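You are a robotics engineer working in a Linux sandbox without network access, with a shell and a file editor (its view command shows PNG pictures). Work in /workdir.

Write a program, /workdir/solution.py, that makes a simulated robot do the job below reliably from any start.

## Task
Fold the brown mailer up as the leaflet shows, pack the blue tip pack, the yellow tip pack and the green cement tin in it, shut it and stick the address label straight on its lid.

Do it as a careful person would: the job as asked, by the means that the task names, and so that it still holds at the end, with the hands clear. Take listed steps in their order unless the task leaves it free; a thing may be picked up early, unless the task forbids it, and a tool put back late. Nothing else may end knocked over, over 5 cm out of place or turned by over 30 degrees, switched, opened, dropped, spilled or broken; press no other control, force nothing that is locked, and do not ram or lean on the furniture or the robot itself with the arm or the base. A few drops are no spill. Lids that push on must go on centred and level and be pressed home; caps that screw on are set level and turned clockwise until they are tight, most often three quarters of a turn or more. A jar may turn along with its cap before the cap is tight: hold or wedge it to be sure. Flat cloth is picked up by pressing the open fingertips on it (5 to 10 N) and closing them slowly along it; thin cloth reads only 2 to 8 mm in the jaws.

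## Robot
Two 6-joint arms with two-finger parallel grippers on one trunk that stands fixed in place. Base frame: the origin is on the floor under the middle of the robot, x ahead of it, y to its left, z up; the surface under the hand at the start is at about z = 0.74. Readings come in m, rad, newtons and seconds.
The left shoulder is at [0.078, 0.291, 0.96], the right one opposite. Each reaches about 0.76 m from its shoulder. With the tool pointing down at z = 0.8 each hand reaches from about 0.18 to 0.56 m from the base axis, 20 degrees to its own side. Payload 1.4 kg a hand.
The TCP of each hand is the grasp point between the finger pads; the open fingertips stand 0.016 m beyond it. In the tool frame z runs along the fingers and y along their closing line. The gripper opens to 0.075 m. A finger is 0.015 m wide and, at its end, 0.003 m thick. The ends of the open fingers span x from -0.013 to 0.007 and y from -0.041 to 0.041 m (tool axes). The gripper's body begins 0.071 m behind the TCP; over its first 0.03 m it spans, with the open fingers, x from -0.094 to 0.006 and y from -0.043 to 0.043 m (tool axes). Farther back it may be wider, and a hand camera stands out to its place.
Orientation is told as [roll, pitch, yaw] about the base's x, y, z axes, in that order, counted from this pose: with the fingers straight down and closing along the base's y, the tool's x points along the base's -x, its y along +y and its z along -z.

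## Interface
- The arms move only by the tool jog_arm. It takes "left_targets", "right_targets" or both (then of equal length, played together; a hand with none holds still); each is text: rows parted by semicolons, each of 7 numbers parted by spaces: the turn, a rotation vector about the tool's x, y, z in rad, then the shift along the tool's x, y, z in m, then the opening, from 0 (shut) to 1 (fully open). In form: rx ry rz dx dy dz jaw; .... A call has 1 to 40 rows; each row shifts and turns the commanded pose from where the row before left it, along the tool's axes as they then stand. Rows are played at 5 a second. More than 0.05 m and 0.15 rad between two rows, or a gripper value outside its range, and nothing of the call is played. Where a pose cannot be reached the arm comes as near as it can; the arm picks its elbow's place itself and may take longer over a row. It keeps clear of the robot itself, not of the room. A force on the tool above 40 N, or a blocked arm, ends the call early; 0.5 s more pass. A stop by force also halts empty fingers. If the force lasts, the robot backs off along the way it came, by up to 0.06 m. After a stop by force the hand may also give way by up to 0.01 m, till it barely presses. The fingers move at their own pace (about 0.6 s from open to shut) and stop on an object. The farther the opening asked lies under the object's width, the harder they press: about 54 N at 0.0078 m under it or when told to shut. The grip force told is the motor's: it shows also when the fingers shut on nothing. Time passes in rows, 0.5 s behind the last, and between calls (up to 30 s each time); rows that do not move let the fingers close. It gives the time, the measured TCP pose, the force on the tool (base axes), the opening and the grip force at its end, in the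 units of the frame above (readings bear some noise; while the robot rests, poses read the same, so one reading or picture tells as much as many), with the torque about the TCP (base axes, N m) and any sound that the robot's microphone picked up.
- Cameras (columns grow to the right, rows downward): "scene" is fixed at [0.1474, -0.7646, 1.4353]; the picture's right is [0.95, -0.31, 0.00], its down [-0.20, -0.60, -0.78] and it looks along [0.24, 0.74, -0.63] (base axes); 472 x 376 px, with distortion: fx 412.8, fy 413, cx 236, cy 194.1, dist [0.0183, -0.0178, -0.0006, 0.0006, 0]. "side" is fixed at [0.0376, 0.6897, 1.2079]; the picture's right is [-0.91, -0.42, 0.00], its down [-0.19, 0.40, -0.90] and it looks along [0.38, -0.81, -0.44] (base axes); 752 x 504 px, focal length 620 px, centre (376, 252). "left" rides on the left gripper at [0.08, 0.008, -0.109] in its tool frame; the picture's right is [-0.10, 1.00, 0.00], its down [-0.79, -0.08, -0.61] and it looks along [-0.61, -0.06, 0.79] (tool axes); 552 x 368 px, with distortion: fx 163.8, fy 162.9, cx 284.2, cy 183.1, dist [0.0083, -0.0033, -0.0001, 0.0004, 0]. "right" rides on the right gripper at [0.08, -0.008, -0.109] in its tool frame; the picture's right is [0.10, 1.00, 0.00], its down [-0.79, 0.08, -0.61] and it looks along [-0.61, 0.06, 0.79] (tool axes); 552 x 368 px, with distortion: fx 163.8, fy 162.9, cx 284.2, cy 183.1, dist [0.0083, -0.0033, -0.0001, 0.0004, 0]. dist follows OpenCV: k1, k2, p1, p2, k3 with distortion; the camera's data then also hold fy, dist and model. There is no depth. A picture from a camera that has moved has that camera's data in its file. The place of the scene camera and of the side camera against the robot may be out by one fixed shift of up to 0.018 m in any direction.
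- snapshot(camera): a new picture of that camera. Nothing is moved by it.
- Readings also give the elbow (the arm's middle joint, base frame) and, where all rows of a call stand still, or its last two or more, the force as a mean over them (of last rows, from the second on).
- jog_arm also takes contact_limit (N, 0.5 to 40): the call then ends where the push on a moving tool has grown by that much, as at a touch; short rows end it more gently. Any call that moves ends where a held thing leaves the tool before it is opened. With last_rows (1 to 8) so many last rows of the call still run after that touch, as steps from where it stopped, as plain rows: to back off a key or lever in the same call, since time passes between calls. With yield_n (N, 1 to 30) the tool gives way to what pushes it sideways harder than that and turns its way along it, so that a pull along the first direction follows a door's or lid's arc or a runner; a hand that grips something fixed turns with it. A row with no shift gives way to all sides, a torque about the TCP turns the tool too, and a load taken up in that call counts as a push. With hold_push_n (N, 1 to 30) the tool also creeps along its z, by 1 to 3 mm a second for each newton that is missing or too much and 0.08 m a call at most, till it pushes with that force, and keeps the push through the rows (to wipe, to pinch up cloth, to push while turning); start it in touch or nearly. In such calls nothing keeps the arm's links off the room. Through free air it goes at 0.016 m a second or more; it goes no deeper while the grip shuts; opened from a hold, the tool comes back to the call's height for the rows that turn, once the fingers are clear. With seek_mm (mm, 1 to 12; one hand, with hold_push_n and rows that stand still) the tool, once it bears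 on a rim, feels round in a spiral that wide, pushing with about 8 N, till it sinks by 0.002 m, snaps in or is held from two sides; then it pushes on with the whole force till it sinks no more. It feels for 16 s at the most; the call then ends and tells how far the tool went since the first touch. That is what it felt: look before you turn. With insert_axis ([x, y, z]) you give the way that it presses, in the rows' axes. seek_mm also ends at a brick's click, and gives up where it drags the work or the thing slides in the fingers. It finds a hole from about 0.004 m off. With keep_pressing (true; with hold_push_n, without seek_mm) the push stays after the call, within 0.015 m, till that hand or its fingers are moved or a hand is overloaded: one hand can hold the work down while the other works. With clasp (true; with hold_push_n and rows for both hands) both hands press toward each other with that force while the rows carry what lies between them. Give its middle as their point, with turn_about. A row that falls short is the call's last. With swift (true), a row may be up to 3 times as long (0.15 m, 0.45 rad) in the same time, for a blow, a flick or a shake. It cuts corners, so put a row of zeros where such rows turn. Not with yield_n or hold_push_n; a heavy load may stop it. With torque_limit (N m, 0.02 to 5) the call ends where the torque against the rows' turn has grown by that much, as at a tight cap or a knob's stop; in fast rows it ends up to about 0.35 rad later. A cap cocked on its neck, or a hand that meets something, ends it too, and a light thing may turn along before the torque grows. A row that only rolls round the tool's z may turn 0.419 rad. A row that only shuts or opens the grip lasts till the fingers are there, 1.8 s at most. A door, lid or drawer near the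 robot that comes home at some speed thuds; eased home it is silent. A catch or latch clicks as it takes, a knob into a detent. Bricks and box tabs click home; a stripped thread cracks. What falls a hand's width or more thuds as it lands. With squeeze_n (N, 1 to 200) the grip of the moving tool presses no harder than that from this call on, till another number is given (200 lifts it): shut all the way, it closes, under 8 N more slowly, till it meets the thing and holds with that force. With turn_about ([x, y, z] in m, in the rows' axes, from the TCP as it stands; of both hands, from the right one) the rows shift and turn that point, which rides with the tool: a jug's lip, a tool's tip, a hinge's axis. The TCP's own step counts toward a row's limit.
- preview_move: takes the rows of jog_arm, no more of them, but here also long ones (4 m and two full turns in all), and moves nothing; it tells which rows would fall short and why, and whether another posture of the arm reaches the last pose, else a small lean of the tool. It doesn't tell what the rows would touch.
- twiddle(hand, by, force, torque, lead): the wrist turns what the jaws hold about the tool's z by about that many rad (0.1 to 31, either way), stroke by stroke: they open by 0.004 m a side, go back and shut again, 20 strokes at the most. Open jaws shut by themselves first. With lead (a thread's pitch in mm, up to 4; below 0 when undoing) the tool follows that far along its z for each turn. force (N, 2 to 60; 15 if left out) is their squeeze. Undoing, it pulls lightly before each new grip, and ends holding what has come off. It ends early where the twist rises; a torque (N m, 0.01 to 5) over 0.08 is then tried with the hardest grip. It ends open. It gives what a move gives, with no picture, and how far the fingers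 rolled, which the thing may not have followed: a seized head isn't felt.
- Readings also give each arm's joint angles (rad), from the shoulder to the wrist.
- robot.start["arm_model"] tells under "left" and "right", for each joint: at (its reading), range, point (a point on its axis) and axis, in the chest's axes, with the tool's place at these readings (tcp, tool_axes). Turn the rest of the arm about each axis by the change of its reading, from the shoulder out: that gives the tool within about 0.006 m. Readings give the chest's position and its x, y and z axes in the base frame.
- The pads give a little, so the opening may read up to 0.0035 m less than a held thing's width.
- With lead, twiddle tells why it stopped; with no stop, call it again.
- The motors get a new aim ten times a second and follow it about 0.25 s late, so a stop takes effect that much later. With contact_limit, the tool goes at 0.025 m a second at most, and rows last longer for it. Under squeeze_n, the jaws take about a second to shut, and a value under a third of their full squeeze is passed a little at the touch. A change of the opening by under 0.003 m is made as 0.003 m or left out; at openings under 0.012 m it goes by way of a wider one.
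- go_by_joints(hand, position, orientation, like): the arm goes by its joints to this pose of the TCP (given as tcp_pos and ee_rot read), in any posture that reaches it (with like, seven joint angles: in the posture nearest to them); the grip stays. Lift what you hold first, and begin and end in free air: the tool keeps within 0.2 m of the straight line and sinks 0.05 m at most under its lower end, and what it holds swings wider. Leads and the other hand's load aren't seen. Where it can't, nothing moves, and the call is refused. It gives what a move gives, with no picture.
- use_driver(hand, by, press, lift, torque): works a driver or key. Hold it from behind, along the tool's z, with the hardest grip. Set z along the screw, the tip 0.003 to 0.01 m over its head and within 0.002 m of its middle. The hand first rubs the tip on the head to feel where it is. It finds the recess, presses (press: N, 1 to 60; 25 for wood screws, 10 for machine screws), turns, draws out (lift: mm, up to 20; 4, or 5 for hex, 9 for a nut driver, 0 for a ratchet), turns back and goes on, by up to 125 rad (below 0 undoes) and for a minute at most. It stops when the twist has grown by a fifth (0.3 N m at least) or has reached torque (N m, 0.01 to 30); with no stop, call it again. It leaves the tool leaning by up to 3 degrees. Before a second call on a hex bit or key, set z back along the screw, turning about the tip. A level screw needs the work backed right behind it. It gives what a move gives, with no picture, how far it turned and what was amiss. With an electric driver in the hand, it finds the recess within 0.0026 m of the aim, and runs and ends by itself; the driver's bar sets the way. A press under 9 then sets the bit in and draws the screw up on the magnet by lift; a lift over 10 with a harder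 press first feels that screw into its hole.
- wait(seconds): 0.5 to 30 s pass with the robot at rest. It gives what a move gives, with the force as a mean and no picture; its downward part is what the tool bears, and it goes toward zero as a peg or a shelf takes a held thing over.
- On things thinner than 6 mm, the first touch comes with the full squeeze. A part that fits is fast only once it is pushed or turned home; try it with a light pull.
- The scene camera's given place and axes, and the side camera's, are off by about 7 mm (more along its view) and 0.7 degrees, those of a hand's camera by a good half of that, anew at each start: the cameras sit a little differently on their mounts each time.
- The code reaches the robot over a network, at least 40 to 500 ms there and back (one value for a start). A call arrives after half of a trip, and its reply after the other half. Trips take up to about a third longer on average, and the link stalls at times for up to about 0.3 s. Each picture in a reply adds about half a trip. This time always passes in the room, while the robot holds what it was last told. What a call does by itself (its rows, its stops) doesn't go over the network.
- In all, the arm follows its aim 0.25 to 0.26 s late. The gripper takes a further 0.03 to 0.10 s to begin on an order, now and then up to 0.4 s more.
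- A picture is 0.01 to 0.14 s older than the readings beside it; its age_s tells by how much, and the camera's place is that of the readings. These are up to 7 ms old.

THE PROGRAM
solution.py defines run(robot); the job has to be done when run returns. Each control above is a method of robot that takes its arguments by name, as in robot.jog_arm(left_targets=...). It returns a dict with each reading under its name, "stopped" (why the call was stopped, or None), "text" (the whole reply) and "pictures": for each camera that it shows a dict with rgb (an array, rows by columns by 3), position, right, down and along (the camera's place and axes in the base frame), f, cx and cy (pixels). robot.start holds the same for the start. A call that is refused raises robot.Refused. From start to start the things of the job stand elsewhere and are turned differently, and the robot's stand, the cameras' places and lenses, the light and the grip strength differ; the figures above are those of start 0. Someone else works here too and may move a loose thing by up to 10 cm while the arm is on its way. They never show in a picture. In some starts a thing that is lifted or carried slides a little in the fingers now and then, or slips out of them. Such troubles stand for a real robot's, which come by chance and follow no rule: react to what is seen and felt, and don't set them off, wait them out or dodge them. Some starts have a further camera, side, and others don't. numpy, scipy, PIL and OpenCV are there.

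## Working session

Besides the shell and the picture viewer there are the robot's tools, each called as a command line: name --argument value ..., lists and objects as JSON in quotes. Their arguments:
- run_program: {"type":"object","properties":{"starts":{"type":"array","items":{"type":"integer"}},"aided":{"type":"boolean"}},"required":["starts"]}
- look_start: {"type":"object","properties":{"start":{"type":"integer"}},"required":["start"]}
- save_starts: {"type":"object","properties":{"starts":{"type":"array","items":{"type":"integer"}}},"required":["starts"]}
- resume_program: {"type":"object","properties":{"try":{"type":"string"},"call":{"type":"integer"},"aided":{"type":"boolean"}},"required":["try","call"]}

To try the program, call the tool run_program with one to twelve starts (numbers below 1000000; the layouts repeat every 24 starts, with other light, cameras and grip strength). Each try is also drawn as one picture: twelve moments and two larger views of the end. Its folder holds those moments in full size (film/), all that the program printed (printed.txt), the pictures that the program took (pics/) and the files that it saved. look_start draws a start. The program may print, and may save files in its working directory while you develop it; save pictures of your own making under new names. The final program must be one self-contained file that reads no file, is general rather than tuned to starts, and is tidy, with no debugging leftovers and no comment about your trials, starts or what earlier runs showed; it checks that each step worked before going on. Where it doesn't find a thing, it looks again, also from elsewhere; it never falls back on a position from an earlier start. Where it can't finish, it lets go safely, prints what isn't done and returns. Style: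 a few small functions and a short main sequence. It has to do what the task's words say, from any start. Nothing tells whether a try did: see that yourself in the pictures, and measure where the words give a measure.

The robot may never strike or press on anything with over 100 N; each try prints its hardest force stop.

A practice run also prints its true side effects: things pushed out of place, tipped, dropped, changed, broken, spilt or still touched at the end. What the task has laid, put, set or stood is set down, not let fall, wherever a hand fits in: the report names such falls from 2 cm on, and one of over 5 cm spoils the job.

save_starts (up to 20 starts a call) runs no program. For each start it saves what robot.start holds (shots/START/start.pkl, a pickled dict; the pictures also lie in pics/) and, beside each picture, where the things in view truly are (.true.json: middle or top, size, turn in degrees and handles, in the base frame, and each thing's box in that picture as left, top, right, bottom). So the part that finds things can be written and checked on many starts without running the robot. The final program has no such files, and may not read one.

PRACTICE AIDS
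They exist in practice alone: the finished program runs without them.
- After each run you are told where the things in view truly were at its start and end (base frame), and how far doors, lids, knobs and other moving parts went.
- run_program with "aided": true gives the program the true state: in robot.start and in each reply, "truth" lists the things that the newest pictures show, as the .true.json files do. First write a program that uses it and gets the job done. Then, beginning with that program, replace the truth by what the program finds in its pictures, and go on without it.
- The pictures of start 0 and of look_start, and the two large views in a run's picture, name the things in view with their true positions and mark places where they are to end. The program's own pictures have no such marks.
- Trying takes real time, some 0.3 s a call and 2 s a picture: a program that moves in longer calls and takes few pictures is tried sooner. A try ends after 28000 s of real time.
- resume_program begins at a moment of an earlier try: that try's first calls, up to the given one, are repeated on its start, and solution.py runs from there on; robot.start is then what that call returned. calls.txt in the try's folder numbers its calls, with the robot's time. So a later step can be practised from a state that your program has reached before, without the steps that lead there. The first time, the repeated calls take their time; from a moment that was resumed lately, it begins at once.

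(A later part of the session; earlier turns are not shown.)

```bash
cd /workdir && ls && wc -l src/*.py tools/lib4.py exp/s.py && cat go.sh mk.sh
```

```text
ck
dry.sh
exp
go.sh
mk.sh
pics
runs
shots
solution.py
src
start0
tools
v
   44 src/a_math.py
  138 src/b_arm.py
   74 src/c_box.py
  242 src/e_move.py
  346 src/f_steps.py
   79 src/g_pack.py
   46 src/h_shut.py
   84 tools/lib4.py
   33 exp/s.py
 1086 total
#!/bin/bash
# go.sh start first last
cd /workdir; f=$2; [ "$f" = - ] && f=None || f="'$f'"
echo "run=staged($1,$f,'$3',*STAGES)" > /tmp/tail.py; ./mk.sh exp/s.py /tmp/tail.py; ./dry.sh $1 ${4:-30} | grep -v '^step'
#!/bin/bash
cd /workdir; cat src/a_math.py src/b_arm.py src/c_box.py src/e_move.py tools/lib4.py src/f_steps.py src/g_pack.py src/h_shut.py "$@" > solution.py
```

```bash
cd /workdir && cat src/a_math.py src/b_arm.py src/c_box.py
```

```text
from collections import namedtuple
from functools import partial
from itertools import product

import cv2
import numpy as np
from scipy.ndimage import map_coordinates
from scipy.spatial.transform import Rotation

U, V, Z = np.eye(3)
HANDS = ('left', 'right')
rad, deg, norm = np.radians, np.degrees, np.linalg.norm


def unit(v):
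    v = np.asarray(v, float)
    return v / np.maximum(np.linalg.norm(v, axis=-1, keepdims=True), 1e-12)


def dot(a, b):
    return (a * b).sum(-1)


def apply(R, v):
    return np.einsum('...ij,...j->...i', R, v)


def exp(v):
    return Rotation.from_rotvec(v).as_matrix()


def log(R):
    return Rotation.from_matrix(R).as_rotvec()


def turn(axis, degrees):
    return exp(unit(axis) * rad(degrees))


def axes(z, x):
    """Tool axes with the fingers along z and the camera side as near to x as can be."""
    z = unit(z)
    x = unit(x - z * dot(z, np.asarray(x))[..., None])
    return np.stack([x, np.cross(z, x), z], -1)


# ---------------------------------------------------------------- the arms

JOINTS = [0, 1, 3, 4, 5, 6]
GAIN = np.array([80, 80, 80, 10, 10, 10.])
LAG = np.array([.148, .148, .148, .162, .162, .162])
FRICTION = np.array([2.5, 4.5, 4, 3, 2.5, 4]) * 1e-3
SAG = rad([.05, .05, .02, .29, .6, 0])
SHOULDER, UPPER, FORE, CRANK, DROP = .02, .264, .2523, .2404, .074
WRIST = np.array([-.044, 0, -.1663])
TIP = np.array([0, 0, .016])
OPEN = .075


def balls_along(a, b, r, n):
    return [(*p, r) for p in np.linspace(a, b, n)]


def hand_balls():
    """Spheres that fill the shut hand, in tool axes, and the way each one goes as the jaws open."""
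    finger = [(-.003, .0015, .013, .003), (.003, .0015, .013, .003), (.002, .002, .005, .004), (-.008, .002, .005, .004)]
    finger += balls_along((.001, .003, -.005), (-.018, .003, -.005), .005, 3)
    finger += balls_along((-.001, .005, -.018), (-.029, .005, -.018), .007, 3)
    finger += balls_along((-.005, .009, -.036), (-.048, .009, -.038), .011, 4)
    finger += balls_along((-.009, .015, -.058), (-.08, .015, -.058), .015, 4)
    body = [b for y in (-.03, 0, .03) for b in balls_along((-.012, y, -.078), (-.076, y, -.078), .018, 3)]
    body += balls_along((-.044, 0, -.105), (-.044, 0, -.166), .031, 3)
    body += balls_along((0, 0, -.125), (.055, 0, -.125), .01, 4) + [(.085, 0, -.117, .02)]
    balls = np.vstack([finger, np.array(finger) * [1, -1, 1, 1], body])
    return balls, np.repeat([.5, -.5, 0], [len(finger), len(finger), len(body)])


HAND, SPREAD = hand_balls()
LINKS = [.032, .032, .032, .028, .028, .05, .068, .066, .056, .049, .046, .042, .045, .045, .045, .045]


class Arm:
    """Closed-form kinematics. error holds six joint offsets, then the mount's shift and turn."""

    def __init__(self, model, chest, error):
        self.side = np.sign(model['point'][0][1])
        self.foot = np.array([*model['point'][0][:2], model['point'][1][2]]) + chest
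        self.low, self.high = np.array(model['range'])[JOINTS].T
        self.error, self.load = error, np.zeros((0, 4))

    def chain(self, q):
        """TCP, tool axes, joint points and joint axes of the nominal arm."""
        q = np.moveaxis(np.asarray(q), -1, 0)[..., None]
        out = U * np.cos(q[0]) - V * self.side * np.sin(q[0])
        across = np.cross(Z, out)
        way = lambda angle: out * np.sin(angle) + Z * np.cos(angle)
        pitch = q[1] + q[2] + q[3]
        shoulder = self.foot + SHOULDER * out
        elbow = shoulder + UPPER * way(q[1])
        knuckle = elbow + FORE * way(q[1] + q[2] - CRANK)
        wrist = knuckle + DROP * way(pitch)
        swing = way(pitch - np.pi / 2)
        z = way(pitch) * np.sin(q[4]) - across * self.side * np.cos(q[4])
        x = -swing * np.cos(q[5]) + np.cross(z, swing) * self.side * np.sin(q[5])
        R = np.stack([x, np.cross(z, x), z], -1)
        points = np.stack([self.foot + 0 * out, shoulder, elbow, knuckle, wrist, wrist], -2)
        spins = np.stack([0 * out - Z * self.side, across, across, across, swing * self.side, -z * self.side], -2)
        return wrist - R @ WRIST, R, points, spins

    def joints(self, tcp, R):
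        """Nominal joint angles for a pose; out of reach, the elbow's angle is below its range."""
        wrist = tcp + R @ WRIST - self.foot
        out = unit(wrist * [1, 1, 0])
        z = R[..., 2]
        pitch = np.arctan2(-dot(z, out), -z[..., 2]) + np.pi
        r = dot(wrist, out) - SHOULDER - DROP * np.sin(pitch)
        h = wrist[..., 2] - DROP * np.cos(pitch)
        c = (r * r + h * h - UPPER ** 2 - FORE ** 2) / (2 * UPPER * FORE)
        bend = np.arccos(np.clip(c, -1, 1))
        q1 = np.arctan2(r, h) - np.arctan2(FORE * np.sin(bend), UPPER + FORE * np.cos(bend))
        swing = -out * np.cos(pitch)[..., None] + Z * np.sin(pitch)[..., None]
        return np.stack([-self.side * np.arctan2(out[..., 1], out[..., 0]), q1,
                         bend + CRANK - 10 * np.maximum(c - 1, 0), pitch - q1 - bend - CRANK,
                         np.arccos(np.clip(-self.side * dot(z, np.cross(Z, out)), -1, 1)),
                         np.arctan2(self.side * dot(R[..., 0], np.cross(z, swing)), -dot(R[..., 0], swing))], -1)

    def slack(self, q):
        """How far the joints are from their ends and from a stretched elbow."""
        return np.minimum(np.minimum(q - self.low, self.high - q).min(-1), q[..., 2] - CRANK - .15)

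    def effort(self, q, force, point=TIP):
        """Joint torques that put a force on the work at a point of the tool."""
        tcp, R, points, spins = self.chain(q)
        return dot(np.cross(spins, (tcp + apply(R, point))[..., None, :] - points), np.asarray(force)[..., None, :])

    def sag(self, q, effort=0):
        """How far the links stand from their readings, by offsets and under load."""
        tcp, R, points, spins = self.chain(q)
        middles = np.stack([points[..., 1:3, :].mean(-2), points[..., 2:4, :].mean(-2), points[..., 4, :],
                            tcp + R @ [-.03, 0, -.09]], -2)
        borne = np.array([[12, 10, 8, 8], [12, 10, 8, 8], [0, 10, 8, 8], [0, 0, 8, 8], [0, 0, 0, 8], [0, 0, 0, 8]])
        load = dot(np.cross(borne @ middles - borne.sum(1)[:, None] * points, -Z), spins) - effort
        return self.error[:6] + SAG * load + np.tanh(load / .1) * [0, 0, 0, .0024, 0, 0]

    def true(self, q, effort=0):
        """The chain as it truly stands at these readings."""
        tcp, R, points, spins = self.chain(q + self.sag(q, effort))
        B = exp(self.error[9:12])
        place = lambda p: (p - self.foot) @ B.T + self.foot + self.error[6:9]
        return place(tcp), B @ R, place(points), spins @ B.T

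    def readings(self, tcp, R, force=np.zeros(3), point=TIP):
        """Readings at which the tool truly has this pose, and the torques for the force."""
        B = exp(self.error[9:12])
        q = self.joints((tcp - self.foot - self.error[6:9]) @ B + self.foot, B.T @ R)
        effort = self.effort(q, force, point)
        return q - self.sag(q, effort), effort

    def balls(self, q, jaw):
        """Spheres that fill hand and arm: centres and radii."""
        tcp, R, points, spins = self.true(q)
        hand = HAND[:, :3] + SPREAD[:, None] * V * np.asarray(jaw)[..., None, None]
        shoulder, elbow, knuckle, wrist = (points[..., k, :] for k in (1, 2, 3, 4))
        swing, down = spins[..., 4, :] * self.side, unit(wrist - knuckle)
        crook = elbow + np.cross(unit(knuckle - elbow), .045 * spins[..., 2, :]) - .018 * self.side * spins[..., 2, :]
        arm = [wrist - .072 * swing, wrist - .035 * swing, wrist + .035 * swing, wrist + .07 * swing + .022 * down,
               wrist + .07 * swing - .015 * down, knuckle + .015 * down]
        arm += [crook + (knuckle - crook) * k for k in np.linspace(.12, .84, 6)]
        arm += [shoulder + (elbow - shoulder) * k for k in np.linspace(.25, 1, 4)]
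        hand, load = (tcp[..., None, :] + p @ np.swapaxes(R, -1, -2) for p in (hand, self.load[:, :3]))
        return np.concatenate([hand, np.stack(arm, -2), load], -2), np.r_[HAND[:, 3], LINKS, self.load[:, 3]]


def bearable(effort):
    """The share of these joint torques that can be asked for before an arm counts as blocked."""
    return 1 / np.maximum(abs(effort / GAIN / LAG).max(-1), 1)


def gap_between(a, b):
    """Least distance between two sets of spheres."""
    d = dot(a[0], a[0])[..., :, None] + dot(b[0], b[0])[..., None, :] - 2 * a[0] @ np.swapaxes(b[0], -1, -2)
    return (np.sqrt(np.maximum(d, 0)) - a[1][:, None] - b[1]).min((-1, -2))
# ---------------------------------------------------------------- the mailer

TABLE, CARD = .74, .003
ITEMS = {'blue tip pack': (.085, .05, .018), 'yellow tip pack': (.085, .05, .018), 'green cement tin': (.056, .056, .017)}
SIDES = {'left': -1, 'right': 1}


def mirrored(half):
    return half + [(-u, v) for u, v in half[::-1]]


def blank():
    """Every panel of the flat blank: parent, a point of its crease, the way it points, and its outline."""
    ear = [(.095, .062), (.1478, .062), (.1478, .1118), (.1238, .1254), (.095, .1278)]
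    wing = [(.087, .1305), (.095, .1305), (.1211, .145), (.137, .1598), (.1515, .1786), (.1515, .2104), (.087, .2333)]
    panels = {
        'base': (None, (0, .0563), -V, mirrored([(.0982, -.0563), (.0982, .0563)])),
        'front': ('base', (0, -.0563), -V, mirrored([(.095, -.1278), (.095, -.0563)])),
        'back': (None, (0, .0563), V, mirrored([(.095, .0563), (.095, .1298)])),
        'lid': ('back', (0, .1298), V, mirrored([(.087, .1298), (.087, .2388)])),
        'tuck': ('lid', (0, .2388), V, mirrored([(.083, .2388), (.0828, .2885), (.0784, .2978), (.0684, .3065)]))}
    for side, s in SIDES.items():
        for name, parent, hinge, outline in [
                ('front ear', 'front', (.095, -.095), [(u, -v) for u, v in ear[::-1]]),
                ('back ear', 'back', (.095, .095), ear), ('wing', 'lid', (.087, .185), wing),
                ('outer', 'base', (.0982, 0), [(.0982, -.0582), (.1712, -.0582), (.1712, .0582), (.0982, .0582)]),
                ('top', side + ' outer', (.1712, 0), [(.1712, -.056), (.178, -.0541), (.178, .0541), (.1712, .056)]),
                ('inner', side + ' top', (.178, 0), [(.178, -.0541), (.25, -.051), (.25, .051), (.178, .0541)])]:
            panels[f'{side} {name}'] = (parent, (s * hinge[0], hinge[1]), s * U, [(s * u, v) for u, v in outline[::s]])
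    return {name: Panel(*spec) for name, spec in panels.items()}


class Panel:
    def __init__(self, parent, hinge, way, outline):
        self.parent, self.way, self.axis = parent, way, np.cross(way, Z)
        self.hinge = np.array([*hinge, CARD / 2])
        self.outline = np.c_[outline, np.full(len(outline), CARD / 2)]
        self.normals = unit(np.cross(np.roll(self.outline, -1, 0) - self.outline, Z))
        self.length = dot(self.outline - self.hinge, way).max()

    def reach(self):
        """From the crease straight on to the edge of the blank."""
        return self.length + sum(p.reach() for p in PANELS.values() if PANELS.get(p.parent) is self and p.way @ self.way > .9)


PANELS = blank()


def fold(angles):
    """Turn and shift that carry each panel from the flat blank to its place, for crease angles in degrees."""
    frames = {}
    for name, panel in PANELS.items():
        R, t = frames.get(panel.parent, (np.eye(3), np.zeros(3)))
        T = turn(panel.axis, angles.get(name, 0))
        frames[name] = R @ T, t + R @ (panel.hinge - T @ panel.hinge)
    return frames


def crease(name, angles, angle=None):
    """A point and the axis of a panel's crease, the way the panel points, and its inner face's normal."""
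    panel = PANELS[name]
    R, t = fold(angles if angle is None else {**angles, name: angle})[name]
    return R @ panel.hinge + t, R @ panel.axis, R @ panel.way, R @ Z


def card_gaps(centres, radii, angles):
    """Distance of spheres, given in the mailer's frame, from each panel that stands off the table."""
    gaps = {}
    for name, (R, t) in fold(angles).items():
        panel, p = PANELS[name], (centres - t) @ R
        if (panel.outline @ R[2] + t[2]).max() > 3 * CARD:
            beside = np.maximum((p @ panel.normals.T - dot(panel.outline, panel.normals)).max(-1), 0)
            gaps[name] = np.hypot(beside, p[..., 2] - CARD / 2) - radii - CARD / 2
    return gaps
```

```bash
cd /workdir && cat src/e_move.py tools/lib4.py
```

```text
# ---------------------------------------------------------------- moving

NONE = np.zeros(3)
DOWN = np.diag([-1., 1, -1])
HEEL, TOE, PALM = TIP + .006 * U, TIP - .006 * U, np.array([.006, 0, -.057])
OTHER = {'left': 'right', 'right': 'left'}
FINGERS = np.flatnonzero(HAND[:, 2] > -.045)
TIPS = np.flatnonzero(HAND[:, 2] > -.01)
Option = namedtuple('Option', 'index grade cost true told margins')


class Failed(Exception):
    """A step did not work out."""


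class Aim:
    """Where a point of a hand is to be in the mailer's frame, and the force it is to exert there.
    With finger -1 or 1, the point rides on that finger."""

    def __init__(self, p, R, jaw=0., force=NONE, point=TIP, finger=0):
        self.p, self.R, self.jaw, self.force = np.array(p, float), R, jaw, np.array(force, float)
        self.point, self.finger = point, finger

    @property
    def spot(self):
        return self.point + V * self.finger * self.jaw / 2

    @property
    def tcp(self):
        return self.p - self.R @ self.spot

    def but(self, **changes):
        return Aim(**{**vars(self), **changes})

    def by(self, shift, **changes):
        return self.but(p=self.p + shift, **changes)

    def on(self, point, finger=0):
        """The same pose, told by another point of the hand."""
        same = self.but(point=point, finger=finger)
        return same.by(self.tcp - same.tcp)

    def moved(self, R, t):
        return self.but(p=R @ self.p + t, R=R @ self.R, force=R @ self.force)

    def turned(self, point, axis, degrees):
        R = turn(axis, degrees)
        return self.moved(R, point - R @ point)

    def toward(self, end, step, push):
        """Aims on the straight way to another one, at most a step and a change of force apart."""
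        start = self.on(end.point, end.finger)
        spin = log(start.R.T @ end.R)
        n = int(max(norm(end.p - start.p) / step, norm(spin) / .1, norm(end.force - start.force) / push,
                    abs(end.jaw - start.jaw) / .02) - 1e-6) + 1
        return [Aim(start.p + (end.p - start.p) * k, start.R @ exp(spin * k), start.jaw + (end.jaw - start.jaw) * k,
                    start.force + (end.force - start.force) * k, end.point, end.finger) for k in np.arange(1, n + 1) / n]


def graded(margins, ample):
    """A score for margins: the worst one counts most, and none counts beyond what is ample."""
    share = np.minimum(margins / ample, 1)
    return share.min(-1) + .1 * share.mean(-1)


class Mover:
    """Drives the soft arms. It needs arms, pose (the mailer's frame), angles and obstacles."""
    AMPLE = np.array([.2, .01, .01, .01, .02])

    def __init__(self, robot):
        self.robot, self.last, self.clicks = robot, robot.start, 0
        self.command, self.goal, self.wanted, self.jaws = {}, {}, {}, {}

    def joints(self, hand):
        return np.array(self.last[hand + '_joint angles'])[JOINTS]

    def resume(self):
        """Takes the commands up from where the hands are."""
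        for hand in HANDS:
            R = Rotation.from_euler('xyz', self.last[hand + '_ee_rot']).as_matrix() @ DOWN
            self.command[hand] = np.array(self.last[hand + '_tcp_pos']), R
            self.wanted[hand] = self.joints(hand)
            jaw = self.goal[hand].jaw if hand in self.goal else OPEN
            self.goal[hand] = Aim(*self.arms[hand].true(self.joints(hand))[:2], jaw, point=NONE)

    def aim(self, hand):
        """The hand's last aim."""
        R, t = self.pose
        return self.goal[hand].moved(R.T, -R.T @ t)

    def felt(self, hand):
        """The last aim as it came true: where the hand has got to and what force it exerts."""
        arm, goal, q = self.arms[hand], self.goal[hand], self.joints(hand)
        give = arm.effort(np.tile(q, (3, 1)), np.eye(3), goal.spot).T / (GAIN * FRICTION)[:, None]
        force = goal.force + np.linalg.lstsq(give, (self.wanted[hand] - q) / FRICTION, rcond=None)[0]
        tcp, R = arm.true(q, arm.effort(q, force, goal.spot))[:2]
        return goal.but(p=tcp + R @ goal.spot, R=R, force=force).moved(self.pose[0].T, -self.pose[0].T @ self.pose[1])

    def solve(self, hand, aims):
        """Readings and joint torques for aims."""
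        R, t = self.pose
        tcp, axes_, force, spot = (np.array([getattr(a, k) for a in aims]) for k in ('tcp', 'R', 'force', 'spot'))
        q, effort = self.arms[hand].readings(tcp @ R.T + t, R @ axes_, force @ R.T, spot)
        return q, effort * bearable(effort)[:, None]

    def holding(self, hand):
        return self.goal[hand].force[2] < -12

    def move(self, step=.02, push=6, squeeze=None, brace=False, **ways):
        """Takes one hand or both along straight lines through their aims.
        With brace, the hand that holds the mailer down pushes back as hard as the other one pushes."""
        paths, plans = {}, {}
        for hand, way in ways.items():
            paths[hand] = aims = [self.aim(hand)]
            for end in way if isinstance(way, list) else [way]:
                aims += aims[-1].toward(end, step, push)
            if brace and self.holding(OTHER[hand]):
                hold = self.aim(OTHER[hand])
                paths[OTHER[hand]] = [hold.but(force=[*-.8 * a.force[:2], hold.force[2]]) for a in aims]
        for hand, aims in paths.items():
            q, effort = self.solve(hand, aims)
            if self.arms[hand].slack(q[1:]).min() < -.04:
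                raise Failed(f'the {hand} hand cannot reach')
            rub, commands = np.zeros(6), []
            for change, command in zip(np.diff(q, axis=0), (q + effort / GAIN)[1:]):
                rub = np.where(abs(change) > 5e-4 if hand in ways else False, np.sign(change) * FRICTION, rub)
                commands.append(command + rub)
            plans[hand] = commands, [a.jaw for a in aims[1:]], q[-1], aims[-1]
        self.play(plans, **{'squeeze_n': squeeze} if squeeze else {})

    def shove(self, hand, force):
        """Raises a hand's push for a moment beyond what its arm may keep up."""
        aim = self.aim(hand)
        R, t = self.pose
        q, lasting = (x[0] for x in self.solve(hand, [aim]))
        peak = self.arms[hand].effort(q, R @ unit(aim.force) * force, aim.spot)
        commands = [q + effort / GAIN for effort in (peak, peak, lasting)]
        self.play({hand: (commands, [aim.jaw] * 3, q, aim)})

    def play(self, plans, **limits):
        """Sends joint commands as rows of the tool's poses."""
        rows = {}
        for hand, (commands, jaws, self.wanted[hand], end) in plans.items():
            arm, (p0, R0), rows[hand] = self.arms[hand], self.command[hand], []
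            commands = np.clip(commands, np.maximum(arm.low + .005, [-9, -9, CRANK + .05, -9, -9, -9]), arm.high - .005)
            for p, R, jaw in zip(*arm.chain(commands)[:2], jaws):
                spin = log(R0.T @ R)
                n = int(max(norm(p - p0) / .048, norm(spin) / .145)) + 1
                rows[hand] += [[*spin / n, *(R0 @ exp(spin * k / n)).T @ (p - p0) / n, min(jaw / OPEN, 1)] for k in range(n)]
                p0, R0 = p, R
            self.command[hand], self.goal[hand] = (p0, R0), end.moved(*self.pose)
        count = max(map(len, rows.values()))
        for first in range(0, count, 40):
            padded = {hand: (r + [[0] * 6 + r[-1][6:]] * count)[first:min(first + 40, count)] for hand, r in rows.items()}
            self.last = self.robot.jog_arm(**{hand + '_targets': ';'.join(' '.join(f'{x:.6f}' for x in row) for row in r)
                                              for hand, r in padded.items()}, **limits)
            self.clicks += self.last['text'].count('click')
            if self.last['stopped'] or 'out of reach' in self.last['text']:
                self.resume()
                raise Failed(f'a move was cut short: {self.last["stopped"] or "out of reach"}')

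    def follow(self, hand, at, marks, limit=10):
        """Tracks the aims at(mark) of a fold, and learns on the way how hard the card resists."""
        ahead = lambda m: unit(at(m + .5).p - at(m - .5).p)
        along, across = 0, NONE
        for before, mark in zip(marks, marks[1:]):
            self.move(**{hand: [at(m).but(force=at(m).force + along * ahead(m) + across) for m in ((before + mark) / 2, mark)]},
                      brace=True)
            extra = self.felt(hand).force - at(mark).force
            self.trace('step', round(mark), self.tell(hand))
            if norm(extra) > limit:
                raise Failed('the card is jammed')
            along = extra @ ahead(mark)
            across = .5 * (extra - along * ahead(mark))

    # ---- finding room for the hands

    def margins(self, hand, q, jaws, states, touch=()):
        """For readings [..., step, joint]: the margins to joint ends, table, stand, card and other things."""
        R, t = self.pose
        centres, radii = self.arms[hand].balls(q, jaws)
        local, n = (centres - t) @ R, len(HAND)
        card = np.full(q.shape[:-1], 1.)
        for k, state in enumerate(states):
            step = k if len(states) > 1 else slice(None)
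            for name, gaps in card_gaps(local[..., step, :, :], radii, {**self.angles, **state}).items():
                card[..., step] = np.minimum(card[..., step], np.delete(gaps, FINGERS if name in touch else [], -1).min(-1))
        return np.stack([self.arms[hand].slack(q), np.delete(centres[..., 2] - radii, TIPS, -1).min(-1) - TABLE,
                         (np.maximum(centres[..., :n, 0] - .17, centres[..., :n, 2] - .85) - radii[:n]).min(-1),
                         card, gap_between((centres, radii), self.obstacles)], -1)

    def rank(self, hand, options, states, touch=(), keep=12):
        """The best of some options, each a cost and a list of aims: score, aims, true and commanded spheres."""
        arm, (costs, ways) = self.arms[hand], zip(*options)
        q, effort = (x.reshape(len(ways), -1, 6) for x in self.solve(hand, [a for way in ways for a in way]))
        able = np.flatnonzero(np.minimum(arm.slack(q), arm.slack(q + effort / GAIN) + .1).min(1) > 0)
        if not len(able):
            raise Failed(f'the {hand} hand cannot reach')
        jaws = np.array([[a.jaw for a in way] for way in ways])
        steps = np.arange(max(len(states), q.shape[1])) % q.shape[1]
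        margins = self.margins(hand, q[able][:, steps], jaws[able][:, steps], states, touch).min(1)
        grades, costs = graded(margins, self.AMPLE), np.array(costs)[able]
        return [Option(k, grades[i], costs[i], arm.balls(q[k], jaws[k]), arm.balls((q + effort / GAIN)[k], OPEN), margins[i])
                for i in np.argsort(costs - grades)[:keep] for k in [able[i]]]

    def pair(self, first, second):
        """The indices of the two ranked options, one for each hand, that go best together."""
        def score(a, b):
            gap = min(gap_between(a.true, b.true).min(), gap_between(a.told, b.told).min())
            return min(a.grade, b.grade, 1.1 * (gap - .015) / .025) + .1 * (a.grade + b.grade) - a.cost - b.cost
        a, b = max(product(first, second), key=lambda both: score(*both))
        self.margin = a.margins, b.margins, gap_between(a.true, b.true).min().round(3), gap_between(a.told, b.told).min().round(3)
        return a.index, b.index

    def travel(self, hand, aim):
        """Takes a hand through free air to an aim, by the joints and around what is in the way."""
        arm, other = self.arms[hand], OTHER[hand]
        start, end = self.wanted[hand], self.solve(hand, [aim.but(force=NONE)])[0][0]
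        if arm.slack(end) < -.02:
            raise Failed(f'the {hand} hand cannot reach')
        blocked = [self.arms[other].balls(q, OPEN) for q in (self.joints(other), self.arms[other].joints(*self.command[other]))]
        random, share = np.random.default_rng(0), np.linspace(0, 1, 7)[:, None]
        for count, spread in (1, 0), (40, .3), (150, .6):
            vias = start + (end - start) * np.array([[.3], [.7]]) + spread * np.array([.6, .7, .7, 1, 1, 1]) * (
                random.normal(size=(count, 1, 6)) + .4 * random.normal(size=(count, 2, 6)))
            nodes = np.concatenate([np.tile(start, (count, 1, 1)), vias, np.tile(end, (count, 1, 1))], 1)
            q = (nodes[:, :-1, None] + np.diff(nodes, axis=1)[:, :, None] * share).reshape(count, -1, 6)
            balls = arm.balls(q, OPEN)
            gap = np.minimum(*(gap_between(balls, b) for b in blocked)) - .01
            low = (balls[0][..., 2] - balls[1]).min(-1) - TABLE
            margins = np.dstack([self.margins(hand, q, aim.jaw, [{}]), gap, low])
            ample = np.array([.1, .03, .02, .03, .04, .03, .035])
            need = np.minimum(np.minimum(margins[0, 0], margins[0, -1]), ample * [0, 1, 1, 1, 1, 1, 1])
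            lack = np.maximum((need - margins) / np.maximum(need, ample / 3), .1).max(1)
            best = (lack.max(1) + .03 * abs(np.diff(nodes, axis=1)).max(2).sum(1)).argmin()
            if lack[best].max() < .2:
                break
        self.trace('travel', hand, count, lack[best], margins[best].min(0))
        commands = [q for a, b in zip(nodes[best], nodes[best, 1:]) for q in np.linspace(a, b, int(abs(b - a).max() / .11) + 2)[1:]]
        self.play({hand: (commands, [aim.jaw] * len(commands), end, aim.but(force=NONE))})


import os, pickle, time, itertools
np.set_printoptions(precision=3,suppress=True,linewidth=200)
def notes(r):
    return ' // '.join(l for l in r['text'].split('\n') if l and not l.startswith(('t:','left_','right_','chest','left joints','right joints','stops so far')))
def truth(r,name):
    for t in r.get('truth',[]):
        if t['name']==name: return t
def pname(n):
    n=n[13:]
    return {'front wall':'front','back wall':'back'}.get(n) or n.replace(' wall top',' top').replace(' wall','').replace('lid wing','wing').replace('tuck flap','tuck').replace('lid tuck','tuck')
def tangles(r): return {pname(t['name']):t['now'] for t in r.get('truth',[]) if 'now' in t}
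def short(n): return ''.join(w[0] for w in n.split())
def mm(v): return np.round(np.array(v)*1e3).astype(int).tolist()
class Count:
    def __init__(s,r,n): s.r=r; s.n=n; s.start=r.start; s.Refused=getattr(r,'Refused',Exception)
    def __getattr__(s,name):
        def f(**k):
            s.n+=1; r=getattr(s.r,name)(**k)
            if name!='snapshot' and notes(r): print('NOTE',s.n,notes(r)[:160])
            return r
        return f
class Bot(Mover):
    verbose=False
    def __init__(s,robot,start,ck=None):
        cal=pickle.load(open('/workdir/ck/cal.pkl','rb')); s.start=start; s.dry=isinstance(robot,Fake)
        Mover.__init__(s,Count(robot,0)); s.things={}; s.angles={}; s.obstacles=np.array([[0,0,9.]]),np.array([0.])
        if ck: s.am,s.command,goal,s.wanted,s.robot.n,s.pose,s.angles=pickle.load(open('/workdir/ck/'+ck+'.pkl','rb')); s.goal={h:Aim(**g) for h,g in goal.items()}
        else: s.am=robot.start['arm_model']
        s.arms={h:Arm(s.am[h],np.array([0,0,.96]),cal[start,h][:12]) for h in HANDS}
        s.shown=dict(s.angles)
        if not ck: s.resume(); s.see(robot.start)
        else:
            a=dict(s.angles); s.see(Fake(start).start,False); s.angles=a
    def joints(s,h): return s.wanted[h] if s.dry and h in s.wanted else Mover.joints(s,h)
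    def see(s,r,pose=True):
        t=truth(r,'brown mailer')
        if t and pose: s.pose=turn(Z,t['yaw']),np.array([*t['centre'][:2],.74])
        for n in list(ITEMS)+['address label']:
            i=truth(r,n)
            if i: s.things[n]=np.array(i['centre']),i['yaw']
        s.angles.update(tangles(r)); return t and (t['centre'],t['yaw'],t['tilt'])
    def look(s,*cams,pose=True,tag=''):
        if s.dry: return
        a={}; m=None
        for c in cams:
            r=s.robot.snapshot(camera=c); m=s.see(r,pose) or m; a.update(tangles(r))
            os.makedirs('views',exist_ok=True)
            pickle.dump(dict(cam=c,pic=r['pictures'][c],truth=r.get('truth'),q={h:s.joints(h) for h in HANDS},felt={h:vars(s.felt(h)) for h in HANDS},pose=s.pose,angles=dict(s.angles),width={h:s.last[h+'_width'] for h in HANDS},start=s.start),open('views/%03d.pkl'%s.robot.n,'wb'))
        old=getattr(s,'shown',{}); ch={k:v for k,v in a.items() if abs(v-old.get(k,0))>1.5}; s.shown={**old,**ch}
        print(tag,' '.join('%s=%g'%(short(k),v) for k,v in sorted(ch.items())),m if m!=getattr(s,'m',0) else ''); s.m=m
    def tell(s,h):
        f=s.felt(h); return '%s %s d%s F%s'%(h[0],mm(f.p),mm(f.p-s.aim(h).p),f.force.round(1).tolist())
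    def trace(s,*a):
        if s.verbose if a[0]=='step' else a[0]!='travel' or a[3].max()>.4: print(*a)
    def follow(s,hand,at,angles,*a,**k):
        try: Mover.follow(s,hand,at,angles,*a,**k)
        finally: print(' follow',round(angles[-1]),s.tell(hand))
    def save(s,name):
        pickle.dump((s.am,s.command,{h:vars(g) for h,g in s.goal.items()},s.wanted,s.robot.n,s.pose,s.angles),open('/workdir/ck/'+name+('_dry' if s.dry else '')+'.pkl','wb')); print('CK',name,s.robot.n)
def guard(f):
    def g(robot):
        try: f(robot)
        except Failed as e: print('FAILED',e)
    return g
class Fake:
    "dry run: no physics"
    def __init__(s,start):
        import json,glob
        s.start=pickle.load(open(f'/workdir/shots/{start}/start.pkl','rb')); s.start['truth']=[t for f in glob.glob(f'/workdir/shots/{start}/pics/*.true.json') for t in json.load(open(f))['things']]; s.start.update(text='',stopped=None)
    def __getattr__(s,n): return lambda **k:s.start
def staged(start,first,last,*stages):
    "stages: (name, f); resumes from the checkpoint named first"
    @guard
    def run(robot):
        names=[n for n,f in stages]; dry=isinstance(robot,Fake)
        b=Shutter(robot,start,first)
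        for n,f in stages[names.index(first)+1 if first else 0:]:
            f(b); b.save(n)
            if n==last: break
    return run
def D(b,**k):
    if b.dry: b.angles.update({n.replace('_',' '):a for n,a in k.items()})
```

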